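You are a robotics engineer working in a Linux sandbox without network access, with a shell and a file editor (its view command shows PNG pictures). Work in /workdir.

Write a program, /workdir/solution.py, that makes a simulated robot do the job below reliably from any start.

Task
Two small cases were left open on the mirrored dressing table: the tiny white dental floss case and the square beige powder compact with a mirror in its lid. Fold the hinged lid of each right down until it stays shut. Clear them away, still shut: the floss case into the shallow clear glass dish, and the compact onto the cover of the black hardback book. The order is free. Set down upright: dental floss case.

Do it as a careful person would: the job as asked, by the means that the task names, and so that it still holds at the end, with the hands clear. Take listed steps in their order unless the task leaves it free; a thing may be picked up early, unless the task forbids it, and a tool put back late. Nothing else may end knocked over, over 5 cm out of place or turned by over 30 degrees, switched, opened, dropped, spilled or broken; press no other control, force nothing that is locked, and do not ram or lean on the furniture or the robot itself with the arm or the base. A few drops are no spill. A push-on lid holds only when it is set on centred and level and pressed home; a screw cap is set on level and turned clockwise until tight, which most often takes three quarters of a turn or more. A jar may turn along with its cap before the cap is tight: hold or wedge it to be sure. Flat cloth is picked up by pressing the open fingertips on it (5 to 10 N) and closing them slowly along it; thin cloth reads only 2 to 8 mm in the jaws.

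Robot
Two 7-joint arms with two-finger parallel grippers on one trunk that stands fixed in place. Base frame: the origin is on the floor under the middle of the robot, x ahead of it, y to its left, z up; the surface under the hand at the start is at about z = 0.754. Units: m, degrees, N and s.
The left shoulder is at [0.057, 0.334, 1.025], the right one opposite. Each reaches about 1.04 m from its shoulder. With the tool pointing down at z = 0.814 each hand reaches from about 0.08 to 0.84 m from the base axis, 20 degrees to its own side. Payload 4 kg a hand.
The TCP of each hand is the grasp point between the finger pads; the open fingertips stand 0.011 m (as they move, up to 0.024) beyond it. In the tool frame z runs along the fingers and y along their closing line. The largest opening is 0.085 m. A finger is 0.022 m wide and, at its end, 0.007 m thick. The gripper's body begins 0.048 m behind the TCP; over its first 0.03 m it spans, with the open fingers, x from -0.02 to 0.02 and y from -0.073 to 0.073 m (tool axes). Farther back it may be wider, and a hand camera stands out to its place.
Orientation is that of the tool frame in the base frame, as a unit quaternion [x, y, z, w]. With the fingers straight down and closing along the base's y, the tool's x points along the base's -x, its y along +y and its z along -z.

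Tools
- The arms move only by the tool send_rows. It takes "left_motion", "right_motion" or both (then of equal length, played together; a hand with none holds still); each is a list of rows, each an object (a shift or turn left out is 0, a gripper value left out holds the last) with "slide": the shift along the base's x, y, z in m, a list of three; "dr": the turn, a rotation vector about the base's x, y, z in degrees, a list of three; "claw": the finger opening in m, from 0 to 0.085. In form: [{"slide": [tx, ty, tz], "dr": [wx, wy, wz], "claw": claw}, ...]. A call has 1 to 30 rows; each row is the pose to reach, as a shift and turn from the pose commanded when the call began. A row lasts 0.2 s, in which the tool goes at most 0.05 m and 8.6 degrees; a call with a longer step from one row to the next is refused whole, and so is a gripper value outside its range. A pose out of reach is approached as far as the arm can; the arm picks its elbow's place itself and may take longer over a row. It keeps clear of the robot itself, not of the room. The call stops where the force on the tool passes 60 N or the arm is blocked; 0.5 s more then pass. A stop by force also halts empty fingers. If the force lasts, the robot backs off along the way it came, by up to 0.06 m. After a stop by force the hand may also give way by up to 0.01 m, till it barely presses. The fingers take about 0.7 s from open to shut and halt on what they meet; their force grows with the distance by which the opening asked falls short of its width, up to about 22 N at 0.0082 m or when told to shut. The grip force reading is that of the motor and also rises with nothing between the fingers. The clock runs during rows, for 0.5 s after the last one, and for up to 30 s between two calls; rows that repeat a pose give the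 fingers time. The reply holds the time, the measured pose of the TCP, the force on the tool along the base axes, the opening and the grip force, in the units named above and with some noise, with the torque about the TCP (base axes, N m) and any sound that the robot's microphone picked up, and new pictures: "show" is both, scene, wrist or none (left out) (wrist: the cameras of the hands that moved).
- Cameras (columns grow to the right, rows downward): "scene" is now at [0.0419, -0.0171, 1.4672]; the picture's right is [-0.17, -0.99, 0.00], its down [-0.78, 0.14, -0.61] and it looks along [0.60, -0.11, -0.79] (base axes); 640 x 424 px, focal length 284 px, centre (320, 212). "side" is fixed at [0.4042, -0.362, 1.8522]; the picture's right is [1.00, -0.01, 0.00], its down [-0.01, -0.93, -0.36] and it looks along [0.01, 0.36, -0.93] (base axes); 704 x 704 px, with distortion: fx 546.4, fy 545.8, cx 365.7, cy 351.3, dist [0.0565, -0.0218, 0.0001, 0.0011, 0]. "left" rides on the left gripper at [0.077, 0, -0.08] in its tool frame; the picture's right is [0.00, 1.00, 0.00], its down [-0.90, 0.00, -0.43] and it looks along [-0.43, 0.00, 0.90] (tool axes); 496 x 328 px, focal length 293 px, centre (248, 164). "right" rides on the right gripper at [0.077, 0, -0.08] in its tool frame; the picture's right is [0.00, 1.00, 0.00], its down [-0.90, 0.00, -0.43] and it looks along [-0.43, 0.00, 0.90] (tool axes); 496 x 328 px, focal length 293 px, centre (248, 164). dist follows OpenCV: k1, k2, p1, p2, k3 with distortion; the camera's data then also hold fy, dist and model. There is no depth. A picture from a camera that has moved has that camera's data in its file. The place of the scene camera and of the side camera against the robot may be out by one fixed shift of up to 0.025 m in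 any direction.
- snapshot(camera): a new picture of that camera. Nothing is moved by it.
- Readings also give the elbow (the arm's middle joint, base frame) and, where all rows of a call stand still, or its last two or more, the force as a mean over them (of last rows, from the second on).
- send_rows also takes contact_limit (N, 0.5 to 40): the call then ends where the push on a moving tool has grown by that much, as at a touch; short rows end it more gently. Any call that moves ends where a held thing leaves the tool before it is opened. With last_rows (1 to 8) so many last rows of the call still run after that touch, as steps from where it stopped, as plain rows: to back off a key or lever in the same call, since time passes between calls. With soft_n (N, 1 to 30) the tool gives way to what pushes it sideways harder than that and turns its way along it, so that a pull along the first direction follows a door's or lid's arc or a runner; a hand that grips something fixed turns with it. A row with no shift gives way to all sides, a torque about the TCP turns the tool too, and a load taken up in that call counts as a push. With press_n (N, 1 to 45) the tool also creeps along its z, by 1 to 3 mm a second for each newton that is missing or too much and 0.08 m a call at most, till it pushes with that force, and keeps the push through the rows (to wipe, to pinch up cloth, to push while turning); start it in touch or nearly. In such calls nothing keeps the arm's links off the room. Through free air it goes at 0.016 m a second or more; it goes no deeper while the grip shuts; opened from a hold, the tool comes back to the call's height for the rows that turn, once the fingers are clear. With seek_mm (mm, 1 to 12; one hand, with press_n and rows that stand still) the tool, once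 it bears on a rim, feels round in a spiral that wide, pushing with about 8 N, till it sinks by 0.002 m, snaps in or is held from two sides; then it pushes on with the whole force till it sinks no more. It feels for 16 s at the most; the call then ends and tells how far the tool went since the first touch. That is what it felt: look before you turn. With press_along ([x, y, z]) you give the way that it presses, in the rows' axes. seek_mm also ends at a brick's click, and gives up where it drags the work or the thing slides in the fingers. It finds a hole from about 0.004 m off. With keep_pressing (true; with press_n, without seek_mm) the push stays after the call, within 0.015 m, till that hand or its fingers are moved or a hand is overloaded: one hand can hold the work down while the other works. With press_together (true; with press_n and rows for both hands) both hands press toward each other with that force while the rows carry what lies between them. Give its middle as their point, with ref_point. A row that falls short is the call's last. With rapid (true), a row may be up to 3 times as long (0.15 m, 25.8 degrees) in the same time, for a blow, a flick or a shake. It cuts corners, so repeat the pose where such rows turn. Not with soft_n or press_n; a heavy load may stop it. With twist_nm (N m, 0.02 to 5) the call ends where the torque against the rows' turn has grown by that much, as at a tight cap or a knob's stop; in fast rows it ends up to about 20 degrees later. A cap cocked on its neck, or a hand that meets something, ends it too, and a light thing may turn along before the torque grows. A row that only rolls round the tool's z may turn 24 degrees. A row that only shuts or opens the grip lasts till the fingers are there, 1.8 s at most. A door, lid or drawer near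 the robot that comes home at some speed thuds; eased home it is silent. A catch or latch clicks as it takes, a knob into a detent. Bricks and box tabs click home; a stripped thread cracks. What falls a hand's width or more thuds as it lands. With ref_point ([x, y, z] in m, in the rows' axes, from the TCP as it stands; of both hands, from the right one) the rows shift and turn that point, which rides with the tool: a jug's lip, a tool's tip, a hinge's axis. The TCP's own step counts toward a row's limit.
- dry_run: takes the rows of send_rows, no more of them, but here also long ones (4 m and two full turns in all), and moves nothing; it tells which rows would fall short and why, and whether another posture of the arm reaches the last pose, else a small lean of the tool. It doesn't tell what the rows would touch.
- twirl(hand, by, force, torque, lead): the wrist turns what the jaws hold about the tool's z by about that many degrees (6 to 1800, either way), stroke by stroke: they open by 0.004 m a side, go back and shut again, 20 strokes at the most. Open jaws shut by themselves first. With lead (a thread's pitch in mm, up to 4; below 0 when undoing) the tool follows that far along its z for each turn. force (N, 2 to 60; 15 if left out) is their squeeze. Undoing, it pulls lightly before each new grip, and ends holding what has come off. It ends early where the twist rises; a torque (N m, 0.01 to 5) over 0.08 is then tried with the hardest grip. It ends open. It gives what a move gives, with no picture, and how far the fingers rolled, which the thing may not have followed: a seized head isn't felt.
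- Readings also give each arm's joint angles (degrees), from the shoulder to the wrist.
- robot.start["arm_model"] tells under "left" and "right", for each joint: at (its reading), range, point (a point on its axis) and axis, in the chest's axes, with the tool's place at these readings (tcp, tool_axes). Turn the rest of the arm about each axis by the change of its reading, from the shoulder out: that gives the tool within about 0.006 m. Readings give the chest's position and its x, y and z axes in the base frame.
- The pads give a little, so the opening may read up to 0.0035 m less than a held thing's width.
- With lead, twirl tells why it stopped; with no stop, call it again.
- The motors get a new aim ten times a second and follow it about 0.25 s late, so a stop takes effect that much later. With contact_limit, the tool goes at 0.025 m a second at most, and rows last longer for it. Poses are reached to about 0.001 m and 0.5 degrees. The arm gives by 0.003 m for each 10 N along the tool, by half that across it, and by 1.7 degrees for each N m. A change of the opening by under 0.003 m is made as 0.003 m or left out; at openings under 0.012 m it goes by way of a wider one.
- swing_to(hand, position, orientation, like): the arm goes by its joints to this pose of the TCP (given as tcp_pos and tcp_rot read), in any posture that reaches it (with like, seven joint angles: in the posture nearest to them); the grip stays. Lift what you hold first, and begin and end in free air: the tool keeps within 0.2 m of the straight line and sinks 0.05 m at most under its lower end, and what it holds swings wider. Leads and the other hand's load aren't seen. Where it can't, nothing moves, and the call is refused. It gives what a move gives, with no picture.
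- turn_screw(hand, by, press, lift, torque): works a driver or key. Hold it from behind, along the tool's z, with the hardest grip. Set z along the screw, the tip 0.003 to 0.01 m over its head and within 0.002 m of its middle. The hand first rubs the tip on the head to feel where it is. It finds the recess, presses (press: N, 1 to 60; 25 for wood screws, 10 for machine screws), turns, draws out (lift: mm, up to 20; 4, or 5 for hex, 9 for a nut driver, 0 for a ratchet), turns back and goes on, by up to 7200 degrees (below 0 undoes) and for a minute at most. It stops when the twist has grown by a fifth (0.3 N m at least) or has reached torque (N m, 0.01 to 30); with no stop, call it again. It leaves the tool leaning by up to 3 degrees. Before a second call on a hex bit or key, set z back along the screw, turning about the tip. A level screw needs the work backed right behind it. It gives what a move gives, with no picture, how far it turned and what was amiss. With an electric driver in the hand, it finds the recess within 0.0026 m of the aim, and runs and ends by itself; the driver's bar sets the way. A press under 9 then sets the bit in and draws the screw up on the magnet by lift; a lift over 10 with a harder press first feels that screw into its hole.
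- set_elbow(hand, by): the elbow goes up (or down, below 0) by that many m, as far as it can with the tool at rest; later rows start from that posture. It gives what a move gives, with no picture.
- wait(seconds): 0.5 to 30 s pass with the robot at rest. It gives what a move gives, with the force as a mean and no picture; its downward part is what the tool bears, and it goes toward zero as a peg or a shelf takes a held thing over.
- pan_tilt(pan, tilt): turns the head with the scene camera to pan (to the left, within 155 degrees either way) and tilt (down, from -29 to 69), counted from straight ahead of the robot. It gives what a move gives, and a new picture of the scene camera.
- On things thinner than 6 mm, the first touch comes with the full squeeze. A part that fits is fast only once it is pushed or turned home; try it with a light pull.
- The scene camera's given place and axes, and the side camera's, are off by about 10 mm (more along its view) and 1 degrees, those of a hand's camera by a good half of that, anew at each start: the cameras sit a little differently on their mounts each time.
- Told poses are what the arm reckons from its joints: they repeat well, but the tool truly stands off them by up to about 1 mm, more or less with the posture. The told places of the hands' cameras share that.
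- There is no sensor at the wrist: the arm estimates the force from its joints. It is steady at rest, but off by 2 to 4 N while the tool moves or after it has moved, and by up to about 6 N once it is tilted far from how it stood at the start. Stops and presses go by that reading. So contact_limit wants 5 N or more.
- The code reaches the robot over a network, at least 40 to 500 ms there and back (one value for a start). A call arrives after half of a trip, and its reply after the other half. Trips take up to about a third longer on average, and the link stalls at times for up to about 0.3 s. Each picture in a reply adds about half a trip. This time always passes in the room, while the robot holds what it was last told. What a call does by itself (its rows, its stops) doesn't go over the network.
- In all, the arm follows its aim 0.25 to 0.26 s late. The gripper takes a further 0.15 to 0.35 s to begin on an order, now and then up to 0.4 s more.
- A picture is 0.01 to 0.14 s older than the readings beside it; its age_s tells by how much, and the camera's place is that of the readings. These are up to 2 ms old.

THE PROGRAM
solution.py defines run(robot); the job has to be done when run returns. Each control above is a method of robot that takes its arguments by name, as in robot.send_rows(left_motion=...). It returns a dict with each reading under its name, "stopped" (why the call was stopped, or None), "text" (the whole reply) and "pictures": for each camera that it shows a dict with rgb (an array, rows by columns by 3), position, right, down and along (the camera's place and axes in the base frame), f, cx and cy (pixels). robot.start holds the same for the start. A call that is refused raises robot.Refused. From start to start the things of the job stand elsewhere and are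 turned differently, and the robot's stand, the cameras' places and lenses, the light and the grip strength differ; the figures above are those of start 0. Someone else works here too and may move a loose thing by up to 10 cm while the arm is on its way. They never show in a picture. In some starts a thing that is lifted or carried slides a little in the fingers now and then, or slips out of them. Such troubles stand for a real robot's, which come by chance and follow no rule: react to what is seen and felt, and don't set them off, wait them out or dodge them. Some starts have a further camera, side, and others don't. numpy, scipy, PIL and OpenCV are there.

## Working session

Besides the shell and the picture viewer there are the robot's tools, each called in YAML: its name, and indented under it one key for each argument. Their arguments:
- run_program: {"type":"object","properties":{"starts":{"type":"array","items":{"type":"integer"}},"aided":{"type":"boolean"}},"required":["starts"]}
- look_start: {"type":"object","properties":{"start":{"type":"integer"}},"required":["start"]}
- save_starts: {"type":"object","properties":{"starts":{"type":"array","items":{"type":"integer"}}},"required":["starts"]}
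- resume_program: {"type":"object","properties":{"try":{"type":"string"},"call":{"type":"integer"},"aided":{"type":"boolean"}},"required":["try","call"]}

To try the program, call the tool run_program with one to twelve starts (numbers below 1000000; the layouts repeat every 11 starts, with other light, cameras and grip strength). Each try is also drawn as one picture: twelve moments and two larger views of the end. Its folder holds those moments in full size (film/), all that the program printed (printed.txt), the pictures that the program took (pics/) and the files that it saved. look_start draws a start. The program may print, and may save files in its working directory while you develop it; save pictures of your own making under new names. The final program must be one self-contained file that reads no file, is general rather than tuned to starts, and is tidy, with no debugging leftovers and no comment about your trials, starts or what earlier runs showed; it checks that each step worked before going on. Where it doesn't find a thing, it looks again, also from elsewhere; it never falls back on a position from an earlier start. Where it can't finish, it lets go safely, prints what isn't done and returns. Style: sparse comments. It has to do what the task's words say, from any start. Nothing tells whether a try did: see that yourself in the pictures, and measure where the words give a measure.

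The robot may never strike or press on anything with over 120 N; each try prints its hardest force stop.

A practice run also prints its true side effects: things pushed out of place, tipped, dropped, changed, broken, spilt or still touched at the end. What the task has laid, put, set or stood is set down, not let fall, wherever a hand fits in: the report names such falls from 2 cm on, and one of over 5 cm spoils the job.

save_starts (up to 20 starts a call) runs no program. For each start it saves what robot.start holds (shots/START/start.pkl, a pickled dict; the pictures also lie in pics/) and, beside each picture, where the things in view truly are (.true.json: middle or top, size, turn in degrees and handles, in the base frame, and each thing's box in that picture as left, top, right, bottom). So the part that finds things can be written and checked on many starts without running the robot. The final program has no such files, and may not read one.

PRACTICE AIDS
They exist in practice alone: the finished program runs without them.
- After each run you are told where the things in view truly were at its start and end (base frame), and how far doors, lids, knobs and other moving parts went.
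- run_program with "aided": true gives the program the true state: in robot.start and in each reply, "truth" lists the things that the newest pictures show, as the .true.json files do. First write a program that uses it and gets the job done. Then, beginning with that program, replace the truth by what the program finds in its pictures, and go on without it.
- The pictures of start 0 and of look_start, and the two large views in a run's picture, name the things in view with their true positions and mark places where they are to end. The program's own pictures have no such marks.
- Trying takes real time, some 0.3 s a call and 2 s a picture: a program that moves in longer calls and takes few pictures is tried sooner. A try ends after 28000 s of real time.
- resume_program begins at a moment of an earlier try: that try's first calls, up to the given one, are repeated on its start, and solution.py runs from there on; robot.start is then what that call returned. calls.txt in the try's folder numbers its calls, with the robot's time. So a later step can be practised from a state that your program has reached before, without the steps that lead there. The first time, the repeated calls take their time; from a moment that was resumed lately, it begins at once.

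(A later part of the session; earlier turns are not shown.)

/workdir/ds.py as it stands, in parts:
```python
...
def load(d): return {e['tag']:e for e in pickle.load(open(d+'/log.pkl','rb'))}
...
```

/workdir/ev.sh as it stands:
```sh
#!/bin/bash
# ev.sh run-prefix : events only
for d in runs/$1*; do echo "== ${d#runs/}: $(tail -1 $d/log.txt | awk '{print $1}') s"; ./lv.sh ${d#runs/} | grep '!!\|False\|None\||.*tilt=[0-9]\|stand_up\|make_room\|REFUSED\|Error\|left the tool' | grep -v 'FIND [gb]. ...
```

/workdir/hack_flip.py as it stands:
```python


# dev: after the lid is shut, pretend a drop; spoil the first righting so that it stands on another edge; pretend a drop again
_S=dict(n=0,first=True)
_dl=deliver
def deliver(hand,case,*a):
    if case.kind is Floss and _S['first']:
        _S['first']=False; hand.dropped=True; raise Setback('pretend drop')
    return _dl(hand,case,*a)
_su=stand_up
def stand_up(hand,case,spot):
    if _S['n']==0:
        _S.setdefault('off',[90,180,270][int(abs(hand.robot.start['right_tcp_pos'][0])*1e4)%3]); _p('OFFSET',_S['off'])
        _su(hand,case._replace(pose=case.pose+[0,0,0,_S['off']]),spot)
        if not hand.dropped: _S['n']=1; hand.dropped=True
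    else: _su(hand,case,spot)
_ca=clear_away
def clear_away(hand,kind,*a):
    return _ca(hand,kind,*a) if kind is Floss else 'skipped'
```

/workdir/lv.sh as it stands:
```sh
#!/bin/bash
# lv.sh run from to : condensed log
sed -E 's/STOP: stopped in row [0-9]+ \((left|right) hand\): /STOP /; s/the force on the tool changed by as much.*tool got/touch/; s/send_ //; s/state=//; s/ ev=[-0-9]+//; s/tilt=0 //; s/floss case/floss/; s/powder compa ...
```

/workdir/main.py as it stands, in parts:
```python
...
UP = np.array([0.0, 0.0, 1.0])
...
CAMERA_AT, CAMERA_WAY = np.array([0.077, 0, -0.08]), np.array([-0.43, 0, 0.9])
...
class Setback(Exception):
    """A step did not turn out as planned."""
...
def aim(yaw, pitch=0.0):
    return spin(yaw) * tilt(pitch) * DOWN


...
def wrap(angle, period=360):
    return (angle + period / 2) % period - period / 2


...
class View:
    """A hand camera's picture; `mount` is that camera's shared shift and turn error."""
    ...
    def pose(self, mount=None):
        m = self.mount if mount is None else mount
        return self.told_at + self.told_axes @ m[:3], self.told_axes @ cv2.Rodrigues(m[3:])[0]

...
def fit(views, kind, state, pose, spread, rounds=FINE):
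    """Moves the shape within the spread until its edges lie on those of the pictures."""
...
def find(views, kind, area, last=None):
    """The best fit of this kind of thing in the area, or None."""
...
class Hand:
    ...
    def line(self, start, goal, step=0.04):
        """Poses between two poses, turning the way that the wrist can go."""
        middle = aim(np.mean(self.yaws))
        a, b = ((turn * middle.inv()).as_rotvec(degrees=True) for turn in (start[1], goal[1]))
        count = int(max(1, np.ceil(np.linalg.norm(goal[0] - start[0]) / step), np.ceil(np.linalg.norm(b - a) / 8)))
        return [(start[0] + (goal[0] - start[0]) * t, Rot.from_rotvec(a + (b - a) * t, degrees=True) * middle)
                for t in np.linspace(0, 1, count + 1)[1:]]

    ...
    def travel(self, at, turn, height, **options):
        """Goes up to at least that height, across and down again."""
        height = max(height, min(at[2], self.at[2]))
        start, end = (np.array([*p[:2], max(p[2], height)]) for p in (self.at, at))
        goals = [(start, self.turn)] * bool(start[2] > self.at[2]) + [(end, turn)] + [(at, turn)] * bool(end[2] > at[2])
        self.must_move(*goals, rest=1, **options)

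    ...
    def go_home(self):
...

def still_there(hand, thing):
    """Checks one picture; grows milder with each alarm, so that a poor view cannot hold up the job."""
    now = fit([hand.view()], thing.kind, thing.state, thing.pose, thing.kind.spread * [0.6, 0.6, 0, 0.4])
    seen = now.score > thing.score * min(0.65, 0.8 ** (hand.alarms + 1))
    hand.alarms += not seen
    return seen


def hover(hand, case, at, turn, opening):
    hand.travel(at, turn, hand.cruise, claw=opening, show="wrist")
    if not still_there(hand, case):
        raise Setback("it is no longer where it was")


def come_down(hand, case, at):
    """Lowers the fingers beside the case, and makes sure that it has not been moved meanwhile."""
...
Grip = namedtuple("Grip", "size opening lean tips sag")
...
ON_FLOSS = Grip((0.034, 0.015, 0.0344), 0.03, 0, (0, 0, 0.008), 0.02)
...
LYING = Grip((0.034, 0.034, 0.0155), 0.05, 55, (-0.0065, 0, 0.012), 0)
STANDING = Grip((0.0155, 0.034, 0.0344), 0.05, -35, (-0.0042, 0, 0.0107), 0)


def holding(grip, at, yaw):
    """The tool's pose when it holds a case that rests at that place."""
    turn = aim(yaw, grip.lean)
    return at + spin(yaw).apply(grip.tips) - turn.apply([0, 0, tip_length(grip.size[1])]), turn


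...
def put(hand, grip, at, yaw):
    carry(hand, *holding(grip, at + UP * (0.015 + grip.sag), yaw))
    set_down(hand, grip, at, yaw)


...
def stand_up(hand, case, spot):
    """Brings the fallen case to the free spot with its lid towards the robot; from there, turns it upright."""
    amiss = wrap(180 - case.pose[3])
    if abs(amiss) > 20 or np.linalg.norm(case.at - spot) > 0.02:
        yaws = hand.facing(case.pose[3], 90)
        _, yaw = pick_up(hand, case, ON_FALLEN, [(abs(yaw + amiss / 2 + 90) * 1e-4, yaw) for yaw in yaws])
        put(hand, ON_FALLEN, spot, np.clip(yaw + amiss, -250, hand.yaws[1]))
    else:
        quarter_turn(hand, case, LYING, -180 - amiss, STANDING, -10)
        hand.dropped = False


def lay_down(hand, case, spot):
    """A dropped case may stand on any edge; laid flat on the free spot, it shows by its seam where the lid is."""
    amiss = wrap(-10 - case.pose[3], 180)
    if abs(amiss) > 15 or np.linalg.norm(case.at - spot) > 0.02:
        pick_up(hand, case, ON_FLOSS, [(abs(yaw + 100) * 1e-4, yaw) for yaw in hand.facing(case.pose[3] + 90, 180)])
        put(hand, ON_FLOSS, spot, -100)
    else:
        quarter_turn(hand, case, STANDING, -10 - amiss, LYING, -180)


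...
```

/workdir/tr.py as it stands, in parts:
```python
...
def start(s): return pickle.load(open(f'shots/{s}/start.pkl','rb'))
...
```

run_program:
  starts: [1311,1302,1307]
  aided: true

```text
start 1311: the program ran to its end; ended at 550 s after 215 calls; force stops 0; side effects: none; picture: runs/024_start1311/film.png
truly, at the start (base frame, m): floss case lid middle [0.511, -0.038, 0.781], turned to 100.7 degrees (shut 0.0, open 115.0); powder compact lid middle [0.536, 0.385, 0.845], turned to 100.0 degrees (shut 0.0, open 125.0); dental floss case middle [0.511, -0.055, 0.767], turned -1.0 degrees; crystal dish middle [0.577, -0.376, 0.816], turned -41.0 degrees; powder compact middle [0.509, 0.352, 0.805], turned -129.0 degrees; black hardback book middle [0.786, 0.39, 0.878], turned 180.0 degrees; bottle cap middle [0.635, 0.33, 0.932], turned -150.0 degrees; splash mask bottle middle [0.635, 0.33, 0.867], turned -150.0 degrees; jar lid middle [0.666, 0.368, 0.829], turned -90.0 degrees; small glass jar middle [0.666, 0.368, 0.816], turned -90.0 degrees; jar lid middle [0.649, 0.161, 0.774], turned -90.0 degrees; black jar middle [0.649, 0.161, 0.766], turned -90.0 degrees; gold bead bracelet middle [0.759, 0.223, 0.839], turned -140.0 degrees; gold beaded ring middle [0.74, 0.162, 0.837], turned 180.0 degrees; book cover middle [0.788, 0.39, 0.886], turned to -0.0 degrees (shut 0.0, open 175.0); torn mask sachet middle [0.57, 0.055, 0.758], its own corners [[0.64, -0.01, 0.757], [0.644, 0.115, 0.757], [0.503, 0.119, 0.76], [0.497, -0.005, 0.759]], 100% lying open
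truly, at the end (base frame, m): floss case lid middle [0.574, -0.376, 0.834], turned to -0.0 degrees (shut 0.0, open 115.0); powder compact lid middle [0.536, 0.385, 0.845], turned to 100.0 degrees (shut 0.0, open 125.0); dental floss case middle [0.574, -0.376, 0.818], turned 150.0 degrees; crystal dish middle [0.577, -0.376, 0.816], turned -41.0 degrees; powder compact middle [0.509, 0.352, 0.805], turned -129.0 degrees; black hardback book middle [0.786, 0.39, 0.878], turned 180.0 degrees; bottle cap middle [0.635, 0.33, 0.932], turned -150.0 degrees; splash mask bottle middle [0.635, 0.33, 0.867], turned -150.0 degrees; jar lid middle [0.666, 0.368, 0.829], turned -90.0 degrees; small glass jar middle [0.666, 0.368, 0.816], turned -90.0 degrees; torn-off sachet strip middle [0.607, -0.064, 0.754], its own corners [[0.654, -0.043, 0.754], [0.549, -0.061, 0.754], [0.547, -0.085, 0.754], [0.67, -0.063, 0.754]], 100% lying open; jar lid middle [0.615, 0.59, 0.839], turned -90.0 degrees; bamboo stirrer middle [0.49, 0.61, 0.803], turned 3.0 degrees; jar lid middle [0.649, 0.161, 0.774], turned -90.0 degrees; book cover middle [0.788, 0.39, 0.886], turned to -0.0 degrees (shut 0.0, open 175.0); black jar middle [0.649, 0.161, 0.766], turned -90.0 degrees
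truly, parts that move: floss case lid turns from 0 (shut) to 115 (open) degrees: 100.7 at the start, -0 to 100.8 on the way, -0 at the end; powder compact lid turns from 0 (shut) to 125 (open) degrees: 100 at the start, 100 to 100 on the way, 100 at the end; book cover turns from 0 (shut) to 175 (open) degrees: -0 at the start, -0 to -0 on the way, -0 at the end; dressing table wide drawer slides from 0 (shut) to 257 (open) mm: 0 at the start, 0 to 0 on the way, 0 at the end; dressing table top right drawer slides from 0 (shut) to 273 (open) mm: 0 at the start, 0 to 0 on the way, 0 at the end; dressing table second right drawer slides from 0 (shut) to 273 (open) mm: 0 at the start, 0 to 0 on the way, 0 at the end
The floss case is shut and in its place.
Not done with the powder compact: skipped.

start 1302: the program ran to its end; ended at 835 s after 317 calls; force stops 0; side effects: floss case tipped; picture: runs/024_start1302/film.png
truly, at the start (base frame, m): floss case lid middle [0.451, -0.22, 0.781], turned to 100.7 degrees (shut 0.0, open 115.0); powder compact lid middle [0.501, 0.339, 0.845], turned to 100.0 degrees (shut 0.0, open 125.0); dental floss case middle [0.468, -0.224, 0.767], turned 77.0 degrees; crystal dish middle [0.524, -0.379, 0.816], turned 40.0 degrees; powder compact middle [0.467, 0.364, 0.805], turned 144.0 degrees; black hardback book middle [0.736, 0.39, 0.878], turned 180.0 degrees; bottle cap middle [0.585, 0.33, 0.932], turned -150.0 degrees; splash mask bottle middle [0.585, 0.33, 0.867], turned -150.0 degrees; torn-off sachet strip middle [0.557, -0.064, 0.754], its own corners [[0.604, -0.043, 0.754], [0.499, -0.061, 0.754], [0.497, -0.085, 0.754], [0.62, -0.063, 0.754]], 100% lying open; jar lid middle [0.616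, 0.368, 0.829], turned -90.0 degrees; jar lid middle [0.599, 0.161, 0.774], turned -90.0 degrees; gold beaded ring middle [0.69, 0.162, 0.837], turned 180.0 degrees; small glass jar middle [0.616, 0.368, 0.816], turned -90.0 degrees; black jar middle [0.599, 0.161, 0.766], turned -90.0 degrees; torn mask sachet middle [0.52, 0.055, 0.758], its own corners [[0.59, -0.01, 0.757], [0.594, 0.115, 0.757], [0.453, 0.119, 0.76], [0.447, -0.005, 0.759]], 100% lying open; used backing paper middle [0.544, 0.051, 0.763], its own corners [[0.481, 0.093, 0.764], [0.495, 0.095, 0.764], [0.533, -0.001, 0.765], [0.518, -0.003, 0.761]], 58% lying open
truly, at the end (base frame, m): floss case lid middle [0.465, -0.231, 0.762], turned to 6.4 degrees (shut 0.0, open 115.0); powder compact lid middle [0.501, 0.339, 0.845], turned to 100.0 degrees (shut 0.0, open 125.0); dental floss case middle [0.465, -0.214, 0.761], turned 0.0 degrees; crystal dish middle [0.524, -0.379, 0.816], turned 40.0 degrees; powder compact middle [0.467, 0.364, 0.805], turned 144.0 degrees; black hardback book middle [0.736, 0.39, 0.878], turned 180.0 degrees; bottle cap middle [0.585, 0.33, 0.932], turned -150.0 degrees; splash mask bottle middle [0.585, 0.33, 0.867], turned -150.0 degrees; jar lid middle [0.616, 0.368, 0.829], turned -90.0 degrees; small glass jar middle [0.616, 0.368, 0.816], turned -90.0 degrees; book cover middle [0.738, 0.39, 0.886], turned to -0.0 degrees (shut 0.0, open 175.0); torn-off sachet strip middle [0.557, -0.064, 0.754], its own corners [[0.604, -0.043, 0.754], [0.499, -0.061, 0.754], [0.497, -0.085, 0.754], [0.62, -0.063, 0.754]], 100% lying open; jar lid middle [0.599, 0.161, 0.774], turned -90.0 degrees; jar lid middle [0.565, 0.59, 0.839], turned -90.0 degrees; gold bead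 bracelet middle [0.709, 0.223, 0.839], turned -140.0 degrees; gold beaded ring middle [0.69, 0.162, 0.837], turned 180.0 degrees
truly, parts that move: floss case lid turns from 0 (shut) to 115 (open) degrees: 100.7 at the start, -0 to 100.9 on the way, 6.4 at the end; powder compact lid turns from 0 (shut) to 125 (open) degrees: 100 at the start, 100 to 100 on the way, 100 at the end; book cover turns from 0 (shut) to 175 (open) degrees: -0 at the start, -0 to -0 on the way, -0 at the end; dressing table top right drawer slides from 0 (shut) to 273 (open) mm: 0 at the start, 0 to 0 on the way, 0 at the end; dressing table wide drawer slides from 0 (shut) to 257 (open) mm: 0 at the start, 0 to 0 on the way, 0 at the end
Not done with the floss case: the arm did not get there.
Not done with the powder compact: skipped.

start 1307: the program ran to its end; ended at 828 s after 327 calls; force stops 0; side effects: floss case tipped; picture: runs/024_start1307/film.png
truly, at the start (base frame, m): floss case lid middle [0.477, -0.286, 0.781], turned to 100.7 degrees (shut 0.0, open 115.0); powder compact lid middle [0.48, 0.22, 0.845], turned to 100.0 degrees (shut 0.0, open 125.0); dental floss case middle [0.494, -0.285, 0.767], turned 94.0 degrees; crystal dish middle [0.496, -0.521, 0.816], turned 1.0 degrees; powder compact middle [0.465, 0.26, 0.805], turned 111.0 degrees; black hardback book middle [0.736, 0.339, 0.878], turned 180.0 degrees; bottle cap middle [0.585, 0.28, 0.932], turned -150.0 degrees; torn-off sachet strip middle [0.557, -0.114, 0.754], its own corners [[0.604, -0.094, 0.754], [0.499, -0.112, 0.754], [0.497, -0.135, 0.754], [0.62, -0.113, 0.754]], 100% lying open; splash mask bottle middle [0.585, 0.28, 0.867], turned -150.0 degrees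; wooden incense holder middle [0.662, -0.247, 0.763], turned -177.0 degrees; flower stopper middle [0.691, 0.016, 0.851], turned -128.0 degrees; used backing paper middle [0.544, 0.001, 0.763], its own corners [[0.481, 0.043, 0.764], [0.495, 0.045, 0.764], [0.533, -0.051, 0.765], [0.518, -0.053, 0.761]], 58% lying open; jar lid middle [0.599, 0.11, 0.774], turned -90.0 degrees; torn mask sachet middle [0.52, 0.005, 0.758], its own corners [[0.59, -0.06, 0.757], [0.594, 0.065, 0.757], [0.453, 0.069, 0.76], [0.447, -0.055, 0.759]], 100% lying open; gold beaded ring middle [0.69, 0.112, 0.837], turned 180.0 degrees; jar lid middle [0.616, 0.318, 0.829], turned -90.0 degrees
truly, at the end (base frame, m): floss case lid middle [0.509, -0.288, 0.761], turned to 0.0 degrees (shut 0.0, open 115.0); powder compact lid middle [0.48, 0.22, 0.845], turned to 100.0 degrees (shut 0.0, open 125.0); dental floss case middle [0.493, -0.287, 0.761], turned 89.0 degrees; crystal dish middle [0.496, -0.521, 0.816], turned 1.0 degrees; powder compact middle [0.465, 0.26, 0.805], turned 111.0 degrees; black hardback book middle [0.736, 0.339, 0.878], turned 180.0 degrees; bottle cap middle [0.585, 0.28, 0.932], turned -150.0 degrees; splash mask bottle middle [0.585, 0.28, 0.867], turned -150.0 degrees; jar lid middle [0.616, 0.318, 0.829], turned -90.0 degrees; small glass jar middle [0.616, 0.318, 0.816], turned -90.0 degrees; jar lid middle [0.565, 0.54, 0.839], turned -90.0 degrees; torn-off sachet strip middle [0.557, -0.114, 0.754], its own corners [[0.604, -0.094, 0.754], [0.499, -0.112, 0.754], [0.497, -0.135, 0.754], [0.62, -0.113, 0.754]], 100% lying open; bamboo stirrer middle [0.441, 0.56, 0.803], turned 3.0 degrees; book cover middle [0.738, 0.339, 0.886], turned to -0.0 degrees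 (shut 0.0, open 175.0); clay mask jar middle [0.565, 0.54, 0.821], turned -90.0 degrees; green hardback book middle [0.736, 0.353, 0.852], turned -180.0 degrees
truly, parts that move: floss case lid turns from 0 (shut) to 115 (open) degrees: 100.7 at the start, -0.1 to 100.7 on the way, 0 at the end; powder compact lid turns from 0 (shut) to 125 (open) degrees: 100 at the start, 100 to 100 on the way, 100 at the end; book cover turns from 0 (shut) to 175 (open) degrees: -0 at the start, -0 to -0 on the way, -0 at the end; dressing table top right drawer slides from 0 (shut) to 273 (open) mm: 0 at the start, 0 to 0 on the way, 0 at the end; dressing table wide drawer slides from 0 (shut) to 257 (open) mm: 0 at the start, 0 to 0 on the way, 0 at the end
Not done with the floss case: the arm did not get there.
Not done with the powder compact: skipped.
```

```bash
cd /workdir && ./ev.sh 024_start1302 16 | cut -c1-140; ./ev.sh 024_start1307 16 | cut -c1-140
```

```text
== 024_start1302: 834.6 s
 119.0 !! quarter_turn the arm did not get there
 119.0 !! lay_down the arm did not get there
 130.8 FIND floss [27, 28, 29] -1 [0.472, -0.2344, 0.7517] h=-122.3 sc=0.49 | true [0.474, -0.232, 0.761] h=-123 tilt=90 z=[0.754, 0.769] li
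 130.8 >> stand_up
 137.2 CHECK floss 30 True -1 [0.4712, -0.2366, 0.7517] h=148.2 sc=0.46 shift [-0.8, -2.2, 0.0, 0.5] | true [0.474, -0.232, 0.761] h=-123 ti
 146.8 CHECK floss 31 False -1 [0.4719, -0.2338, 0.7537] h=148.3 sc=0.31 shift [-0.1, 0.6, 0.0, 0.6] | true [0.474, -0.232, 0.761] h=-123 ti
 146.8 !! pick_up it is no longer where it was
 146.8 !! stand_up it is no longer where it was
 154.0 FIND floss [32, 33, 34] -1 [0.4719, -0.2342, 0.7523] h=-122.6 sc=0.54 | true [0.474, -0.232, 0.761] h=-123 tilt=90 z=[0.754, 0.769] l
 154.0 >> stand_up
 160.6 CHECK floss 35 True -1 [0.4712, -0.2363, 0.7523] h=147.3 sc=0.45 shift [-0.7, -2.1, 0.0, -0.1] | true [0.474, -0.232, 0.761] h=-123 t
 170.1 CHECK floss 36 False -1 [0.4729, -0.2344, 0.7538] h=146.1 sc=0.30 shift [1.0, -0.2, 0.0, -1.3] | true [0.474, -0.232, 0.761] h=-123 t
 170.1 !! pick_up it is no longer where it was
 170.1 !! stand_up it is no longer where it was
 177.4 FIND floss [37, 38, 39] -1 [0.4719, -0.2341, 0.753] h=-122.3 sc=0.51 | true [0.474, -0.232, 0.761] h=-123 tilt=90 z=[0.754, 0.769] li
 177.4 >> stand_up
== 024_start1307: 828.0 s
 132.2 !! quarter_turn the arm did not get there
 132.2 !! lay_down the arm did not get there
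 146.7 FIND floss [27, 28, 29] -1 [0.5001, -0.2993, 0.7527] h=-104.2 sc=0.55 | true [0.502, -0.296, 0.761] h=-105 tilt=90 z=[0.754, 0.769] l
 146.7 >> stand_up
 152.6 CHECK floss 30 True -1 [0.4997, -0.3004, 0.7527] h=74.1 sc=0.56 shift [-0.4, -1.1, 0.0, -1.7] | true [0.502, -0.296, 0.761] h=-105 ti
 162.1 CHECK floss 31 True -1 [0.5005, -0.2987, 0.7536] h=75.2 sc=0.39 shift [0.4, 0.5, 0.0, -0.6] | true [0.502, -0.296, 0.761] h=-105 tilt
 171.6   #66 r 24 at [0.4928, -0.2862, 0.7955] F [-0.2, -0.5, 0.6] w 0.0232 j [107, 37, 43, 141] STOP the held thing left the tool; the comm
 171.6 !! set_down it slipped out of the fingers
 171.6 !! stand_up it slipped out of the fingers
 178.3 FIND floss [32, 33, 34] -1 [0.5064, -0.2986, 0.7533] h=-35.8 sc=0.55 | true [0.504, -0.296, 0.761] h=-36 tilt=90 z=[0.754, 0.769] lid
 178.3 >> stand_up
 182.2 CHECK floss 35 True -1 [0.5072, -0.2979, 0.7533] h=143.1 sc=0.43 shift [0.8, 0.7, 0.0, -1.1] | true [0.504, -0.296, 0.761] h=-36 tilt
 191.7 CHECK floss 36 False -1 [0.5068, -0.2979, 0.7536] h=143.4 sc=0.29 shift [0.4, 0.7, 0.0, -0.8] | true [0.504, -0.296, 0.761] h=-36 til
 191.7 !! pick_up it is no longer where it was
 191.7 !! stand_up it is no longer where it was
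 198.8 FIND floss [37, 38, 39] -1 [0.5062, -0.2986, 0.7518] h=-35.6 sc=0.55 | true [0.504, -0.296, 0.761] h=-36 tilt=90 z=[0.754, 0.769] lid
```

```bash
cd /workdir && ./lv.sh 024_start1302 108 122 | cut -c1-260; grep -c . runs/024_start1302/log.txt; for r in 1302 1307 1311; do echo == $r; grep '!! \(quarter\|set_down\|carry\|pick_up\)' runs/024_start$r/log.txt | awk '{$1="";print}' | sort | uniq -c; done; grep -B4 '!! quarter_turn the arm' runs/024_start1302/log.txt | sed -n 6,10p | cut -c1-330;  grep -B2 '!! quarter_turn the arm' runs/024_start1307/log.txt | sed -n 1,8p | cut -c1-330; python - <<'E'
import pickle
s=pickle.load(open('shots/0/start.pkl','rb'))
for j in s['arm_model']['right']['joints'] if isinstance(s['arm_model']['right'],dict) and 'joints' in s['arm_model']['right'] else [s['arm_model']['right']]: print(j)
E
```

```text
 109.5   #42 r 9 at [0.4534, -0.2187, 0.8323] F [-1.8, -0.7, -0.5] w 0.0504 j [139, 109, 43, 29]
 112.1   #43 r 10 at [0.4535, -0.2183, 0.7828] F [-2.8, -0.6, 0.8] w 0.0504 j [140, 120, 51, 18]
 112.9   #44 r 1 at [0.4534, -0.2183, 0.7829] F [-2.9, -0.7, 0.8] w 0.0504 j [140, 120, 51, 18]
 112.9 CHECK floss 26 True 0 [0.4708, -0.2216, 0.7537] h=171.6 sc=0.44 shift [0.0, 1.1, 0.0, 4.1] | true [0.471, -0.223, 0.767] h=-13 z=[0.754, 0.781] lid=-0.0
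 114.9   #45 r 2 at [0.4534, -0.2183, 0.7829] F [-3.2, -0.6, 0.9] w 0.0338 j [140, 120, 51, 18]
 119.0   #46 r 25 at [0.4565, -0.2209, 0.8101] F [-2.7, 0.8, -0.1] w 0.0338 j [145, 126, 66, -58]
 119.0 !! quarter_turn the arm did not get there
 119.0 !! lay_down the arm did not get there
 120.8   #47 r 30 at [0.4571, -0.2201, 0.7955] F [-1.9, -0.1, 0.8] w 0.0338 j [145, 122, 93, -43] STOP touch
 121.8   #48 r 30 at [0.4572, -0.2203, 0.7954] F [-1.2, 1.9, 1.6] w 0.0338 j [145, 122, 94, -43] STOP touch
615
== 1302
      2  !! pick_up it is no longer where it was
     25  !! pick_up the arm did not get there
     26  !! quarter_turn the arm did not get there
== 1307
      3  !! pick_up it is no longer where it was
     23  !! pick_up the arm did not get there
     24  !! quarter_turn the arm did not get there
      1  !! set_down it slipped out of the fingers
== 1311
      3  !! pick_up it is no longer where it was
--
 223.2   #94 send_ r 9 at [0.4676, -0.2228, 0.7928] F [0.4, -0.4, 1.7] w 0.0 j [109, 51, 49, -60] STOP: stopped in row 4 (right hand): the force on the tool changed by as much as was asked; the commanded pose now lies on the row's line, as far along as the tool got
 224.0   #95 send_ r 1 at [0.4673, -0.2233, 0.8178] F [-0.4, 1.5, 0.8] w 0.0 j [108, 48, 51, -58]
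 227.3   #96 send_ r 12 at [0.4591, -0.224, 0.8123] F [-0.5, 1.7, -0.6] w 0.0504 j [145, 124, 70, -138]
 227.3 !! pick_up the arm did not get there
 127.8   #48 send_ r 2 at [0.4774, -0.2869, 0.7843] F [-0.9, -0.8, -1.9] w 0.034 j [145, 0, -39, 175]
 132.2   #49 send_ r 27 at [0.4794, -0.2866, 0.8102] F [-0.2, -1.1, -1.9] w 0.034 j [145, -34, -47, 128]
 132.2 !! quarter_turn the arm did not get there
--
 293.3   #124 send_ r 12 at [0.485, -0.2864, 0.8116] F [-0.9, 0.1, -2.5] w 0.0504 j [145, -32, -47, 28]
 293.3 !! pick_up the arm did not get there
 293.3 !! quarter_turn the arm did not get there
--
{'at': [7.16, 21.44, -31.75, 82.96, 11.28, 78.8, 140.67], 'range': [[-175.0, 175.0], [-126.0, 126.0], [-175.0, 175.0], [2.0, 145.0], [-175.0, 175.0], [-117.0, 117.0], [-175.0, 175.0]], 'point': [[0.06, -0.33, -0.1284], [0.0607, -0.3353, 0.0], [0.1378, -0.3321, 0.1958], [0.2103, -0.3175, 0.3929], [0.3646, -0.1829, 0.3536], [0.4449, -0.117, 0.333], [0.4447, -0.1168, 0.1656]], 'axis': [[0.0, 0.0, 1.0], [-0.1246, 0.9922, 0.0], [-0.3626, -0.0455, -0.9308], [-0.592, 0.7827, 0.1923], [-0.7588, -0.6217, 0.1943], [-0.6337, 0.7736, 0.0004], [0.0003, -0.0002, 1.0]], 'slides': [False, False, False, False, False, False, False], 'tcp': [0.4447, -0.1167, 0.0235], 'tool_axes': [[-1.0, 0.0001, 0.0003], [0.0001, 1.0, 0.0002], [-0.0003, 0.0002, -1.0]]}
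```

```bash
cd /workdir && cat > hack_dry.py <<'E'


def run(robot):
    right = Hand(robot, "right", [0.42, -0.22, 1.08], [-25, 20, -62, 88, 17, 85, 112], (-200, 0), 0.93, 0.05, [], None)
    left = Hand(robot, "left", [0.42, 0.32, 1.08], [-30, 18, -50, 88, 15, 83, 130], (-45, 190), 0.995, 0.085, [], None)
    left.go_home(); right.go_home()
    import pickle
    out={}
    def dry(goals):
        poses=[]; last=(right.at,right.turn)
        for g in goals:
            seg=right.line(last,g,1.0); n=len(seg); k=int(np.ceil(n/3.0))
            poses+=[seg[int(round((i+1)*n/k))-1] for i in range(k)]; last=g
        rows=[{"slide":(a-right.at).tolist(),"dr":(t*right.turn.inv()).as_rotvec(degrees=True).tolist()} for a,t in poses]
        try:
            r=robot.dry_run(right_motion=rows[:30]); return len(rows),{k:v for k,v in r.items() if k!='pictures'}
        except robot.Refused as e: return len(rows),{'text':'REFUSED '+str(e)}
    for spot in [(x,y,0.754) for x in (0.45,0.51,0.58) for y in (-0.31,-0.22,-0.13,-0.04)]:
        spot=np.array(spot)
        turn=aim(-95,6); right.travel(spot+UP*0.02-turn.apply(CAMERA_WAY*0.24+CAMERA_AT),turn,0.93)
        for h in (30,0,-20,-35,-50,-65):
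            L,S=holding(LYING,spot,h-180),holding(STANDING,spot,h)
            up=lambda p,z:(p[0]+UP*z,p[1])
            out[(*spot[:2],h,'up')]=dry([(spot+UP*0.05,aim(h-180)),up(L,0.03),L,up(L,0.03),up(S,0.03),S])
            out[(*spot[:2],h,'down')]=dry([(spot+UP*0.07,aim(h)),up(S,0.05),S,up(S,0.03),up(L,0.03),L])
    pickle.dump(out,open('dry.pkl','wb'))
    right.go_home()
E
cat main.py hack_dry.py > solution.py; python -c "import solution"
```

```text
(no output)
```

run_program:
  starts: [1302]
  aided: true

```text
start 1302: the program ran to its end; ended at 54 s after 161 calls; force stops 0; side effects: none; picture: runs/025_start1302/film.png
truly, at the start (base frame, m): floss case lid middle [0.451, -0.22, 0.781], turned to 100.7 degrees (shut 0.0, open 115.0); powder compact lid middle [0.501, 0.339, 0.845], turned to 100.0 degrees (shut 0.0, open 125.0); dental floss case middle [0.468, -0.224, 0.767], turned 77.0 degrees; crystal dish middle [0.524, -0.379, 0.816], turned 40.0 degrees; powder compact middle [0.467, 0.364, 0.805], turned 144.0 degrees; black hardback book middle [0.736, 0.39, 0.878], turned 180.0 degrees; bottle cap middle [0.585, 0.33, 0.932], turned -150.0 degrees; splash mask bottle middle [0.585, 0.33, 0.867], turned -150.0 degrees; torn-off sachet strip middle [0.557, -0.064, 0.754], its own corners [[0.604, -0.043, 0.754], [0.499, -0.061, 0.754], [0.497, -0.085, 0.754], [0.62, -0.063, 0.754]], 100% lying open; jar lid middle [0.616, 0.368, 0.829], turned -90.0 degrees; jar lid middle [0.599, 0.161, 0.774], turned -90.0 degrees; gold beaded ring middle [0.69, 0.162, 0.837], turned 180.0 degrees; small glass jar middle [0.616, 0.368, 0.816], turned -90.0 degrees; black jar middle [0.599, 0.161, 0.766], turned -90.0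 degrees; torn mask sachet middle [0.52, 0.055, 0.758], its own corners [[0.59, -0.01, 0.757], [0.594, 0.115, 0.757], [0.453, 0.119, 0.76], [0.447, -0.005, 0.759]], 100% lying open; used backing paper middle [0.544, 0.051, 0.763], its own corners [[0.481, 0.093, 0.764], [0.495, 0.095, 0.764], [0.533, -0.001, 0.765], [0.518, -0.003, 0.761]], 58% lying open
truly, at the end (base frame, m): floss case lid middle [0.451, -0.22, 0.781], turned to 100.7 degrees (shut 0.0, open 115.0); powder compact lid middle [0.501, 0.339, 0.845], turned to 100.0 degrees (shut 0.0, open 125.0); dental floss case middle [0.468, -0.224, 0.767], turned 77.0 degrees; crystal dish middle [0.524, -0.379, 0.816], turned 40.0 degrees; powder compact middle [0.467, 0.364, 0.805], turned 144.0 degrees; black hardback book middle [0.736, 0.39, 0.878], turned 180.0 degrees; bottle cap middle [0.585, 0.33, 0.932], turned -150.0 degrees; splash mask bottle middle [0.585, 0.33, 0.867], turned -150.0 degrees; jar lid middle [0.616, 0.368, 0.829], turned -90.0 degrees; small glass jar middle [0.616, 0.368, 0.816], turned -90.0 degrees; book cover middle [0.738, 0.39, 0.886], turned to -0.0 degrees (shut 0.0, open 175.0); torn-off sachet strip middle [0.557, -0.064, 0.754], its own corners [[0.604, -0.043, 0.754], [0.499, -0.061, 0.754], [0.497, -0.085, 0.754], [0.62, -0.063, 0.754]], 100% lying open; jar lid middle [0.599, 0.161, 0.774], turned -90.0 degrees; jar lid middle [0.565, 0.59, 0.839], turned -90.0 degrees; gold bead bracelet middle [0.709, 0.223, 0.839], turned -140.0 degrees; gold beaded ring middle [0.69, 0.162, 0.837], turned 180.0 degrees
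truly, parts that move: floss case lid turns from 0 (shut) to 115 (open) degrees: 100.7 at the start, 100.7 to 100.7 on the way, 100.7 at the end; powder compact lid turns from 0 (shut) to 125 (open) degrees: 100 at the start, 100 to 100 on the way, 100 at the end; book cover turns from 0 (shut) to 175 (open) degrees: -0 at the start, -0 to -0 on the way, -0 at the end; dressing table top right drawer slides from 0 (shut) to 273 (open) mm: 0 at the start, 0 to 0 on the way, 0 at the end; dressing table wide drawer slides from 0 (shut) to 257 (open) mm: 0 at the start, 0 to 0 on the way, 0 at the end
```

```bash
cd /workdir && python - <<'E'
import pickle,glob
o=pickle.load(open(sorted(glob.glob('runs/*/dry.pkl'))[-1],'rb'))
ks=list(o)
print(o[ks[0]][1].keys())
for k in ks[:12:2]: print([float(v) for v in k[:3]],k[3],o[k][0],o[k][1]['text'][:260].replace('\n',' | '))
E
```

```text
dict_keys(['stopped', 'text', 'right hand would fall short', 'truth'])
[0.45, -0.31, 30.0] up 17 right hand would fall short: row 6, 7, 8, 9, 17 (row 6: joint 4 at its end (1 is at the shoulder); short by 0.004 m and 18.0 degrees; another posture of the arm reaches the last pose)
[0.45, -0.31, 0.0] up 18 right hand would fall short: row 6, 7, 8, 9, 10, 11, 12, 13, 14, 15, 16, 17, 18 (row 6: joint 4 at its end (1 is at the shoulder); short by 0.002 m and 6.0 degrees; no clear posture reaches the last pose from here; it does with the tool turned by [-9.0, 11.0, 
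[0.45, -0.31, -20.0] up 19 right hand would fall short: row 7, 8, 9, 10, 11, 12, 13, 14, 15, 16, 17, 18, 19 (row 7: joint 4 at its end (1 is at the shoulder); short by 0.001 m and 3.0 degrees; no clear posture reaches the last pose from here; it does with the tool turned by [-12.0, 4.0,
[0.45, -0.31, -35.0] up 20 right hand would fall short: row 12, 13, 14, 15, 16, 17, 18 (row 12: joint 4, 6 at its end (1 is at the shoulder); short by 0.002 m and 15.0 degrees; another posture of the arm reaches the last pose)
[0.45, -0.31, -50.0] up 20 every row is in reach
[0.45, -0.31, -65.0] up 22 every row is in reach
```

```bash
cd /workdir && cat > t_dry.py <<'E'
import pickle,glob,re
o=pickle.load(open(sorted(glob.glob('runs/*/dry.pkl'))[-1],'rb'))
spots=list(dict.fromkeys(k[:2] for k in o)); hs=list(dict.fromkeys(k[2] for k in o)); ws=list(dict.fromkeys(k[3] for k in o))
print(' '*13,*[f'{h!s:^{5*len(ws)}}|' for h in hs])
for s in spots:
    def c(k):
        t=o[k][1]['text']
        if 'every row' in t: return 'ok'
        m=re.search(r'joint ([0-9, ]+) at',t); return 'j'+m.group(1).replace(', ','') if m else t[t.find(':',35)+2:][:4]
    print(f'{s[0]:.2f} {s[1]:6.2f}  ',*[''.join(f'{c((*s,h,w)):5}' for w in ws)+'|' for h in hs])
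E
python t_dry.py
```

```text
                  30    |     0     |    -20    |    -35    |    -50    |    -65    |
0.45  -0.31   j4   j4   | j4   j4   | j4   j4   | j46  j4   | ok   ok   | ok   ok   |
0.45  -0.22   j4   j4   | j4   j4   | j4   j4   | ok   ok   | ok   ok   | ok   ok   |
0.45  -0.13   j4   j4   | j46  j4   | ok   ok   | ok   ok   | ok   ok   | ok   ok   |
0.45  -0.04   j4   j4   | ok   ok   | ok   ok   | ok   ok   | ok   ok   | ok   ok   |
0.51  -0.31   ok   ok   | j4   j4   | j46  j4   | ok   ok   | ok   ok   | ok   ok   |
0.51  -0.22   j4   j4   | j4   j4   | ok   ok   | ok   ok   | ok   ok   | ok   ok   |
0.51  -0.13   ok   ok   | ok   ok   | ok   ok   | ok   ok   | ok   ok   | ok   ok   |
0.51  -0.04   ok   ok   | ok   ok   | ok   ok   | ok   ok   | ok   ok   | ok   ok   |
0.58  -0.31   ok   ok   | ok   ok   | ok   ok   | ok   ok   | ok   ok   | ok   ok   |
0.58  -0.22   ok   ok   | ok   ok   | ok   ok   | ok   ok   | ok   ok   | ok   ok   |
0.58  -0.13   ok   ok   | ok   ok   | ok   ok   | ok   ok   | ok   ok   | ok   ok   |
0.58  -0.04   ok   ok   | ok   ok   | ok   ok   | ok   ok   | ok   ok   | ok   ok   |
```

```bash
cd /workdir && python - <<'E'
s=open('main.py').read()
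def rep(a,b):
    global s
    assert s.count(a)==1,(s.count(a),a)
    s=s.replace(a,b)
rep("""STANDING = Grip((0.0155, 0.034, 0.0344), 0.05, -35, (-0.0042, 0, 0.0107), 0)
""","""STANDING = Grip((0.0155, 0.034, 0.0344), 0.05, -35, (-0.0042, 0, 0.0107), 0)
# The heading of the leaning hand for that turn: straight ahead, its wrist would come too near the shoulder.
ASLANT = -55
""")
rep('''with its lid towards the robot; from there, turns it upright."""
    amiss = wrap(180 - case.pose[3])
    if abs(amiss) > 20 or''','''with its lid towards the leaning hand; from there, turns it upright."""
    amiss = wrap(ASLANT - 180 - case.pose[3])
    if abs(amiss) > 12 or''')
rep("LYING, -180 - amiss, STANDING, -10)","LYING, ASLANT - 180 - amiss, STANDING, ASLANT)")
rep("""    amiss = wrap(-10 - case.pose[3], 180)
    if abs(amiss) > 15 or""","""    amiss = wrap(ASLANT - case.pose[3], 180)
    if abs(amiss) > 12 or""")
rep("put(hand, ON_FLOSS, spot, -100)","put(hand, ON_FLOSS, spot, ASLANT - 90)")
rep("STANDING, -10 - amiss, LYING, -180)","STANDING, ASLANT - amiss, LYING, ASLANT - 180)")
open('main.py','w').write(s)
E
cat > t_still.py <<'E'
import re,glob,pickle,sys,numpy as np
from main import *
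K={k.name:k for k in (Floss,Compact,Dish,Book)}
rng=np.random.default_rng(1); R=[]
for d in sorted(sum([glob.glob('runs/'+p) for p in sys.argv[1:]],[])):
    try: L=pickle.load(open(d+'/log.pkl','rb'))
    except Exception: continue
    ref={}; n=0
    for line in open(d+'/log.txt'):
        m=re.search(r'FIND (\w+ ?[a-z]*) \[.*?\] state=(-?\d+) .* sc=([0-9.]+)',line)
        if m: ref[m[1]]=float(m[3])
        m=re.search(r'CHECK (\w+ \w+) (\d+) (\w+) state=(-?\d+) (\[.*?\]) h=(\S+) sc=(\S+) .*true (\[.*?\])',line)
        if not m or n>26: continue
        n+=1
        k=K[m[1]]; e=L[int(m[2])]; pose=np.array([*eval(m[5]),float(m[6])]); st=int(m[4])
        if np.linalg.norm(np.array(eval(m[8]))[:2]-pose[:2])>0.015: continue
        v=View(e['pic'],e['mount'],e['screens']); sp=k.spread*[0.6,0.6,0,0.4]
        ab=[]
        for _ in range(3):
            a=rng.uniform(0,6.28); r=rng.uniform(0.02,0.05)+(0.02 if k is Book else 0)
            ab.append(fit([v],k,st,pose+[r*np.cos(a),r*np.sin(a),0,0],sp).score)
        low=e['w']>0.02 and e['pos'][2]-pose[2]<0.035 if k is Floss else e['pos'][2]-pose[2]<0.04
        R.append((k.name,min(st,1),bool(low),float(m[7]),ref[m[1]],ab))
for key in sorted({r[:3] for r in R}):
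    rs=[r for r in R if r[:3]==key]; p=np.array([r[3]/r[4] for r in rs]); a=np.array([x/r[4] for r in rs for x in r[5]])
    print(key,len(rs),'present',np.round(np.percentile(p,[0,10,50]),2),'absent',np.round(np.percentile(a,[50,90,97,100]),2),'abs scores',np.round(np.percentile([r[3] for r in rs],[0,10]),2),np.round(np.percentile([x for r in rs for x in r[5]],[90,97]),2))
E
python t_still.py '014*' '018*' '019*' '024*'
```

```text
('black book', 0, False) 29 present [0.83 0.87 0.98] absent [0.32 0.57 0.68 0.79] abs scores [0.43 0.46] [0.31 0.35]
('floss case', -1, False) 42 present [0.61 0.84 1.05] absent [0.25 0.42 0.5  0.64] abs scores [0.38 0.46] [0.21 0.25]
('floss case', -1, True) 16 present [0.49 0.5  0.56] absent [0.24 0.4  0.46 0.52] abs scores [0.27 0.29] [0.22 0.27]
('floss case', 0, False) 36 present [0.61 0.81 1.01] absent [0.25 0.45 0.61 0.87] abs scores [0.39 0.49] [0.26 0.32]
('floss case', 0, True) 24 present [0.62 0.65 0.83] absent [0.34 0.57 0.79 1.21] abs scores [0.36 0.4 ] [0.34 0.47]
('floss case', 1, False) 74 present [0.62 0.84 1.11] absent [0.22 0.41 0.55 0.8 ] abs scores [0.34 0.44] [0.21 0.25]
('glass dish', 0, False) 30 present [0.68 0.82 0.94] absent [0.2  0.38 0.46 0.55] abs scores [0.18 0.22] [0.1  0.11]
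('powder compact', 0, False) 28 present [0.78 0.83 0.92] absent [0.27 0.43 0.49 0.55] abs scores [0.49 0.52] [0.25 0.3 ]
('powder compact', 0, True) 21 present [0.8  0.85 0.98] absent [0.32 0.55 0.72 0.77] abs scores [0.44 0.53] [0.36 0.42]
('powder compact', 1, False) 32 present [0.86 0.89 1.  ] absent [0.21 0.38 0.4  0.47] abs scores [0.47 0.52] [0.22 0.23]
```

```bash
cd /workdir && python - <<'E'
s=open('main.py').read()
def rep(a,b):
    global s
    assert s.count(a)==1,(s.count(a),a)
    s=s.replace(a,b)
rep("def still_there(hand, thing):","def still_there(hand, thing, share=0.65):")
rep("thing.score * min(0.65, 0.8 ** (hand.alarms + 1))","thing.score * share * min(1, 0.8 ** (hand.alarms - 1))")
rep("""    if not still_there(hand, case):
        raise Setback("it is no longer where it was")


def work_floss""","""    if not still_there(hand, case, 0.48 if case.kind is Floss else 0.65):
        raise Setback("it is no longer where it was")


def work_floss""")
open('main.py','w').write(s)
E
cat main.py dbg.py hack_flip.py > solution.py; python -c "import solution"
```

```text
(no output)
```

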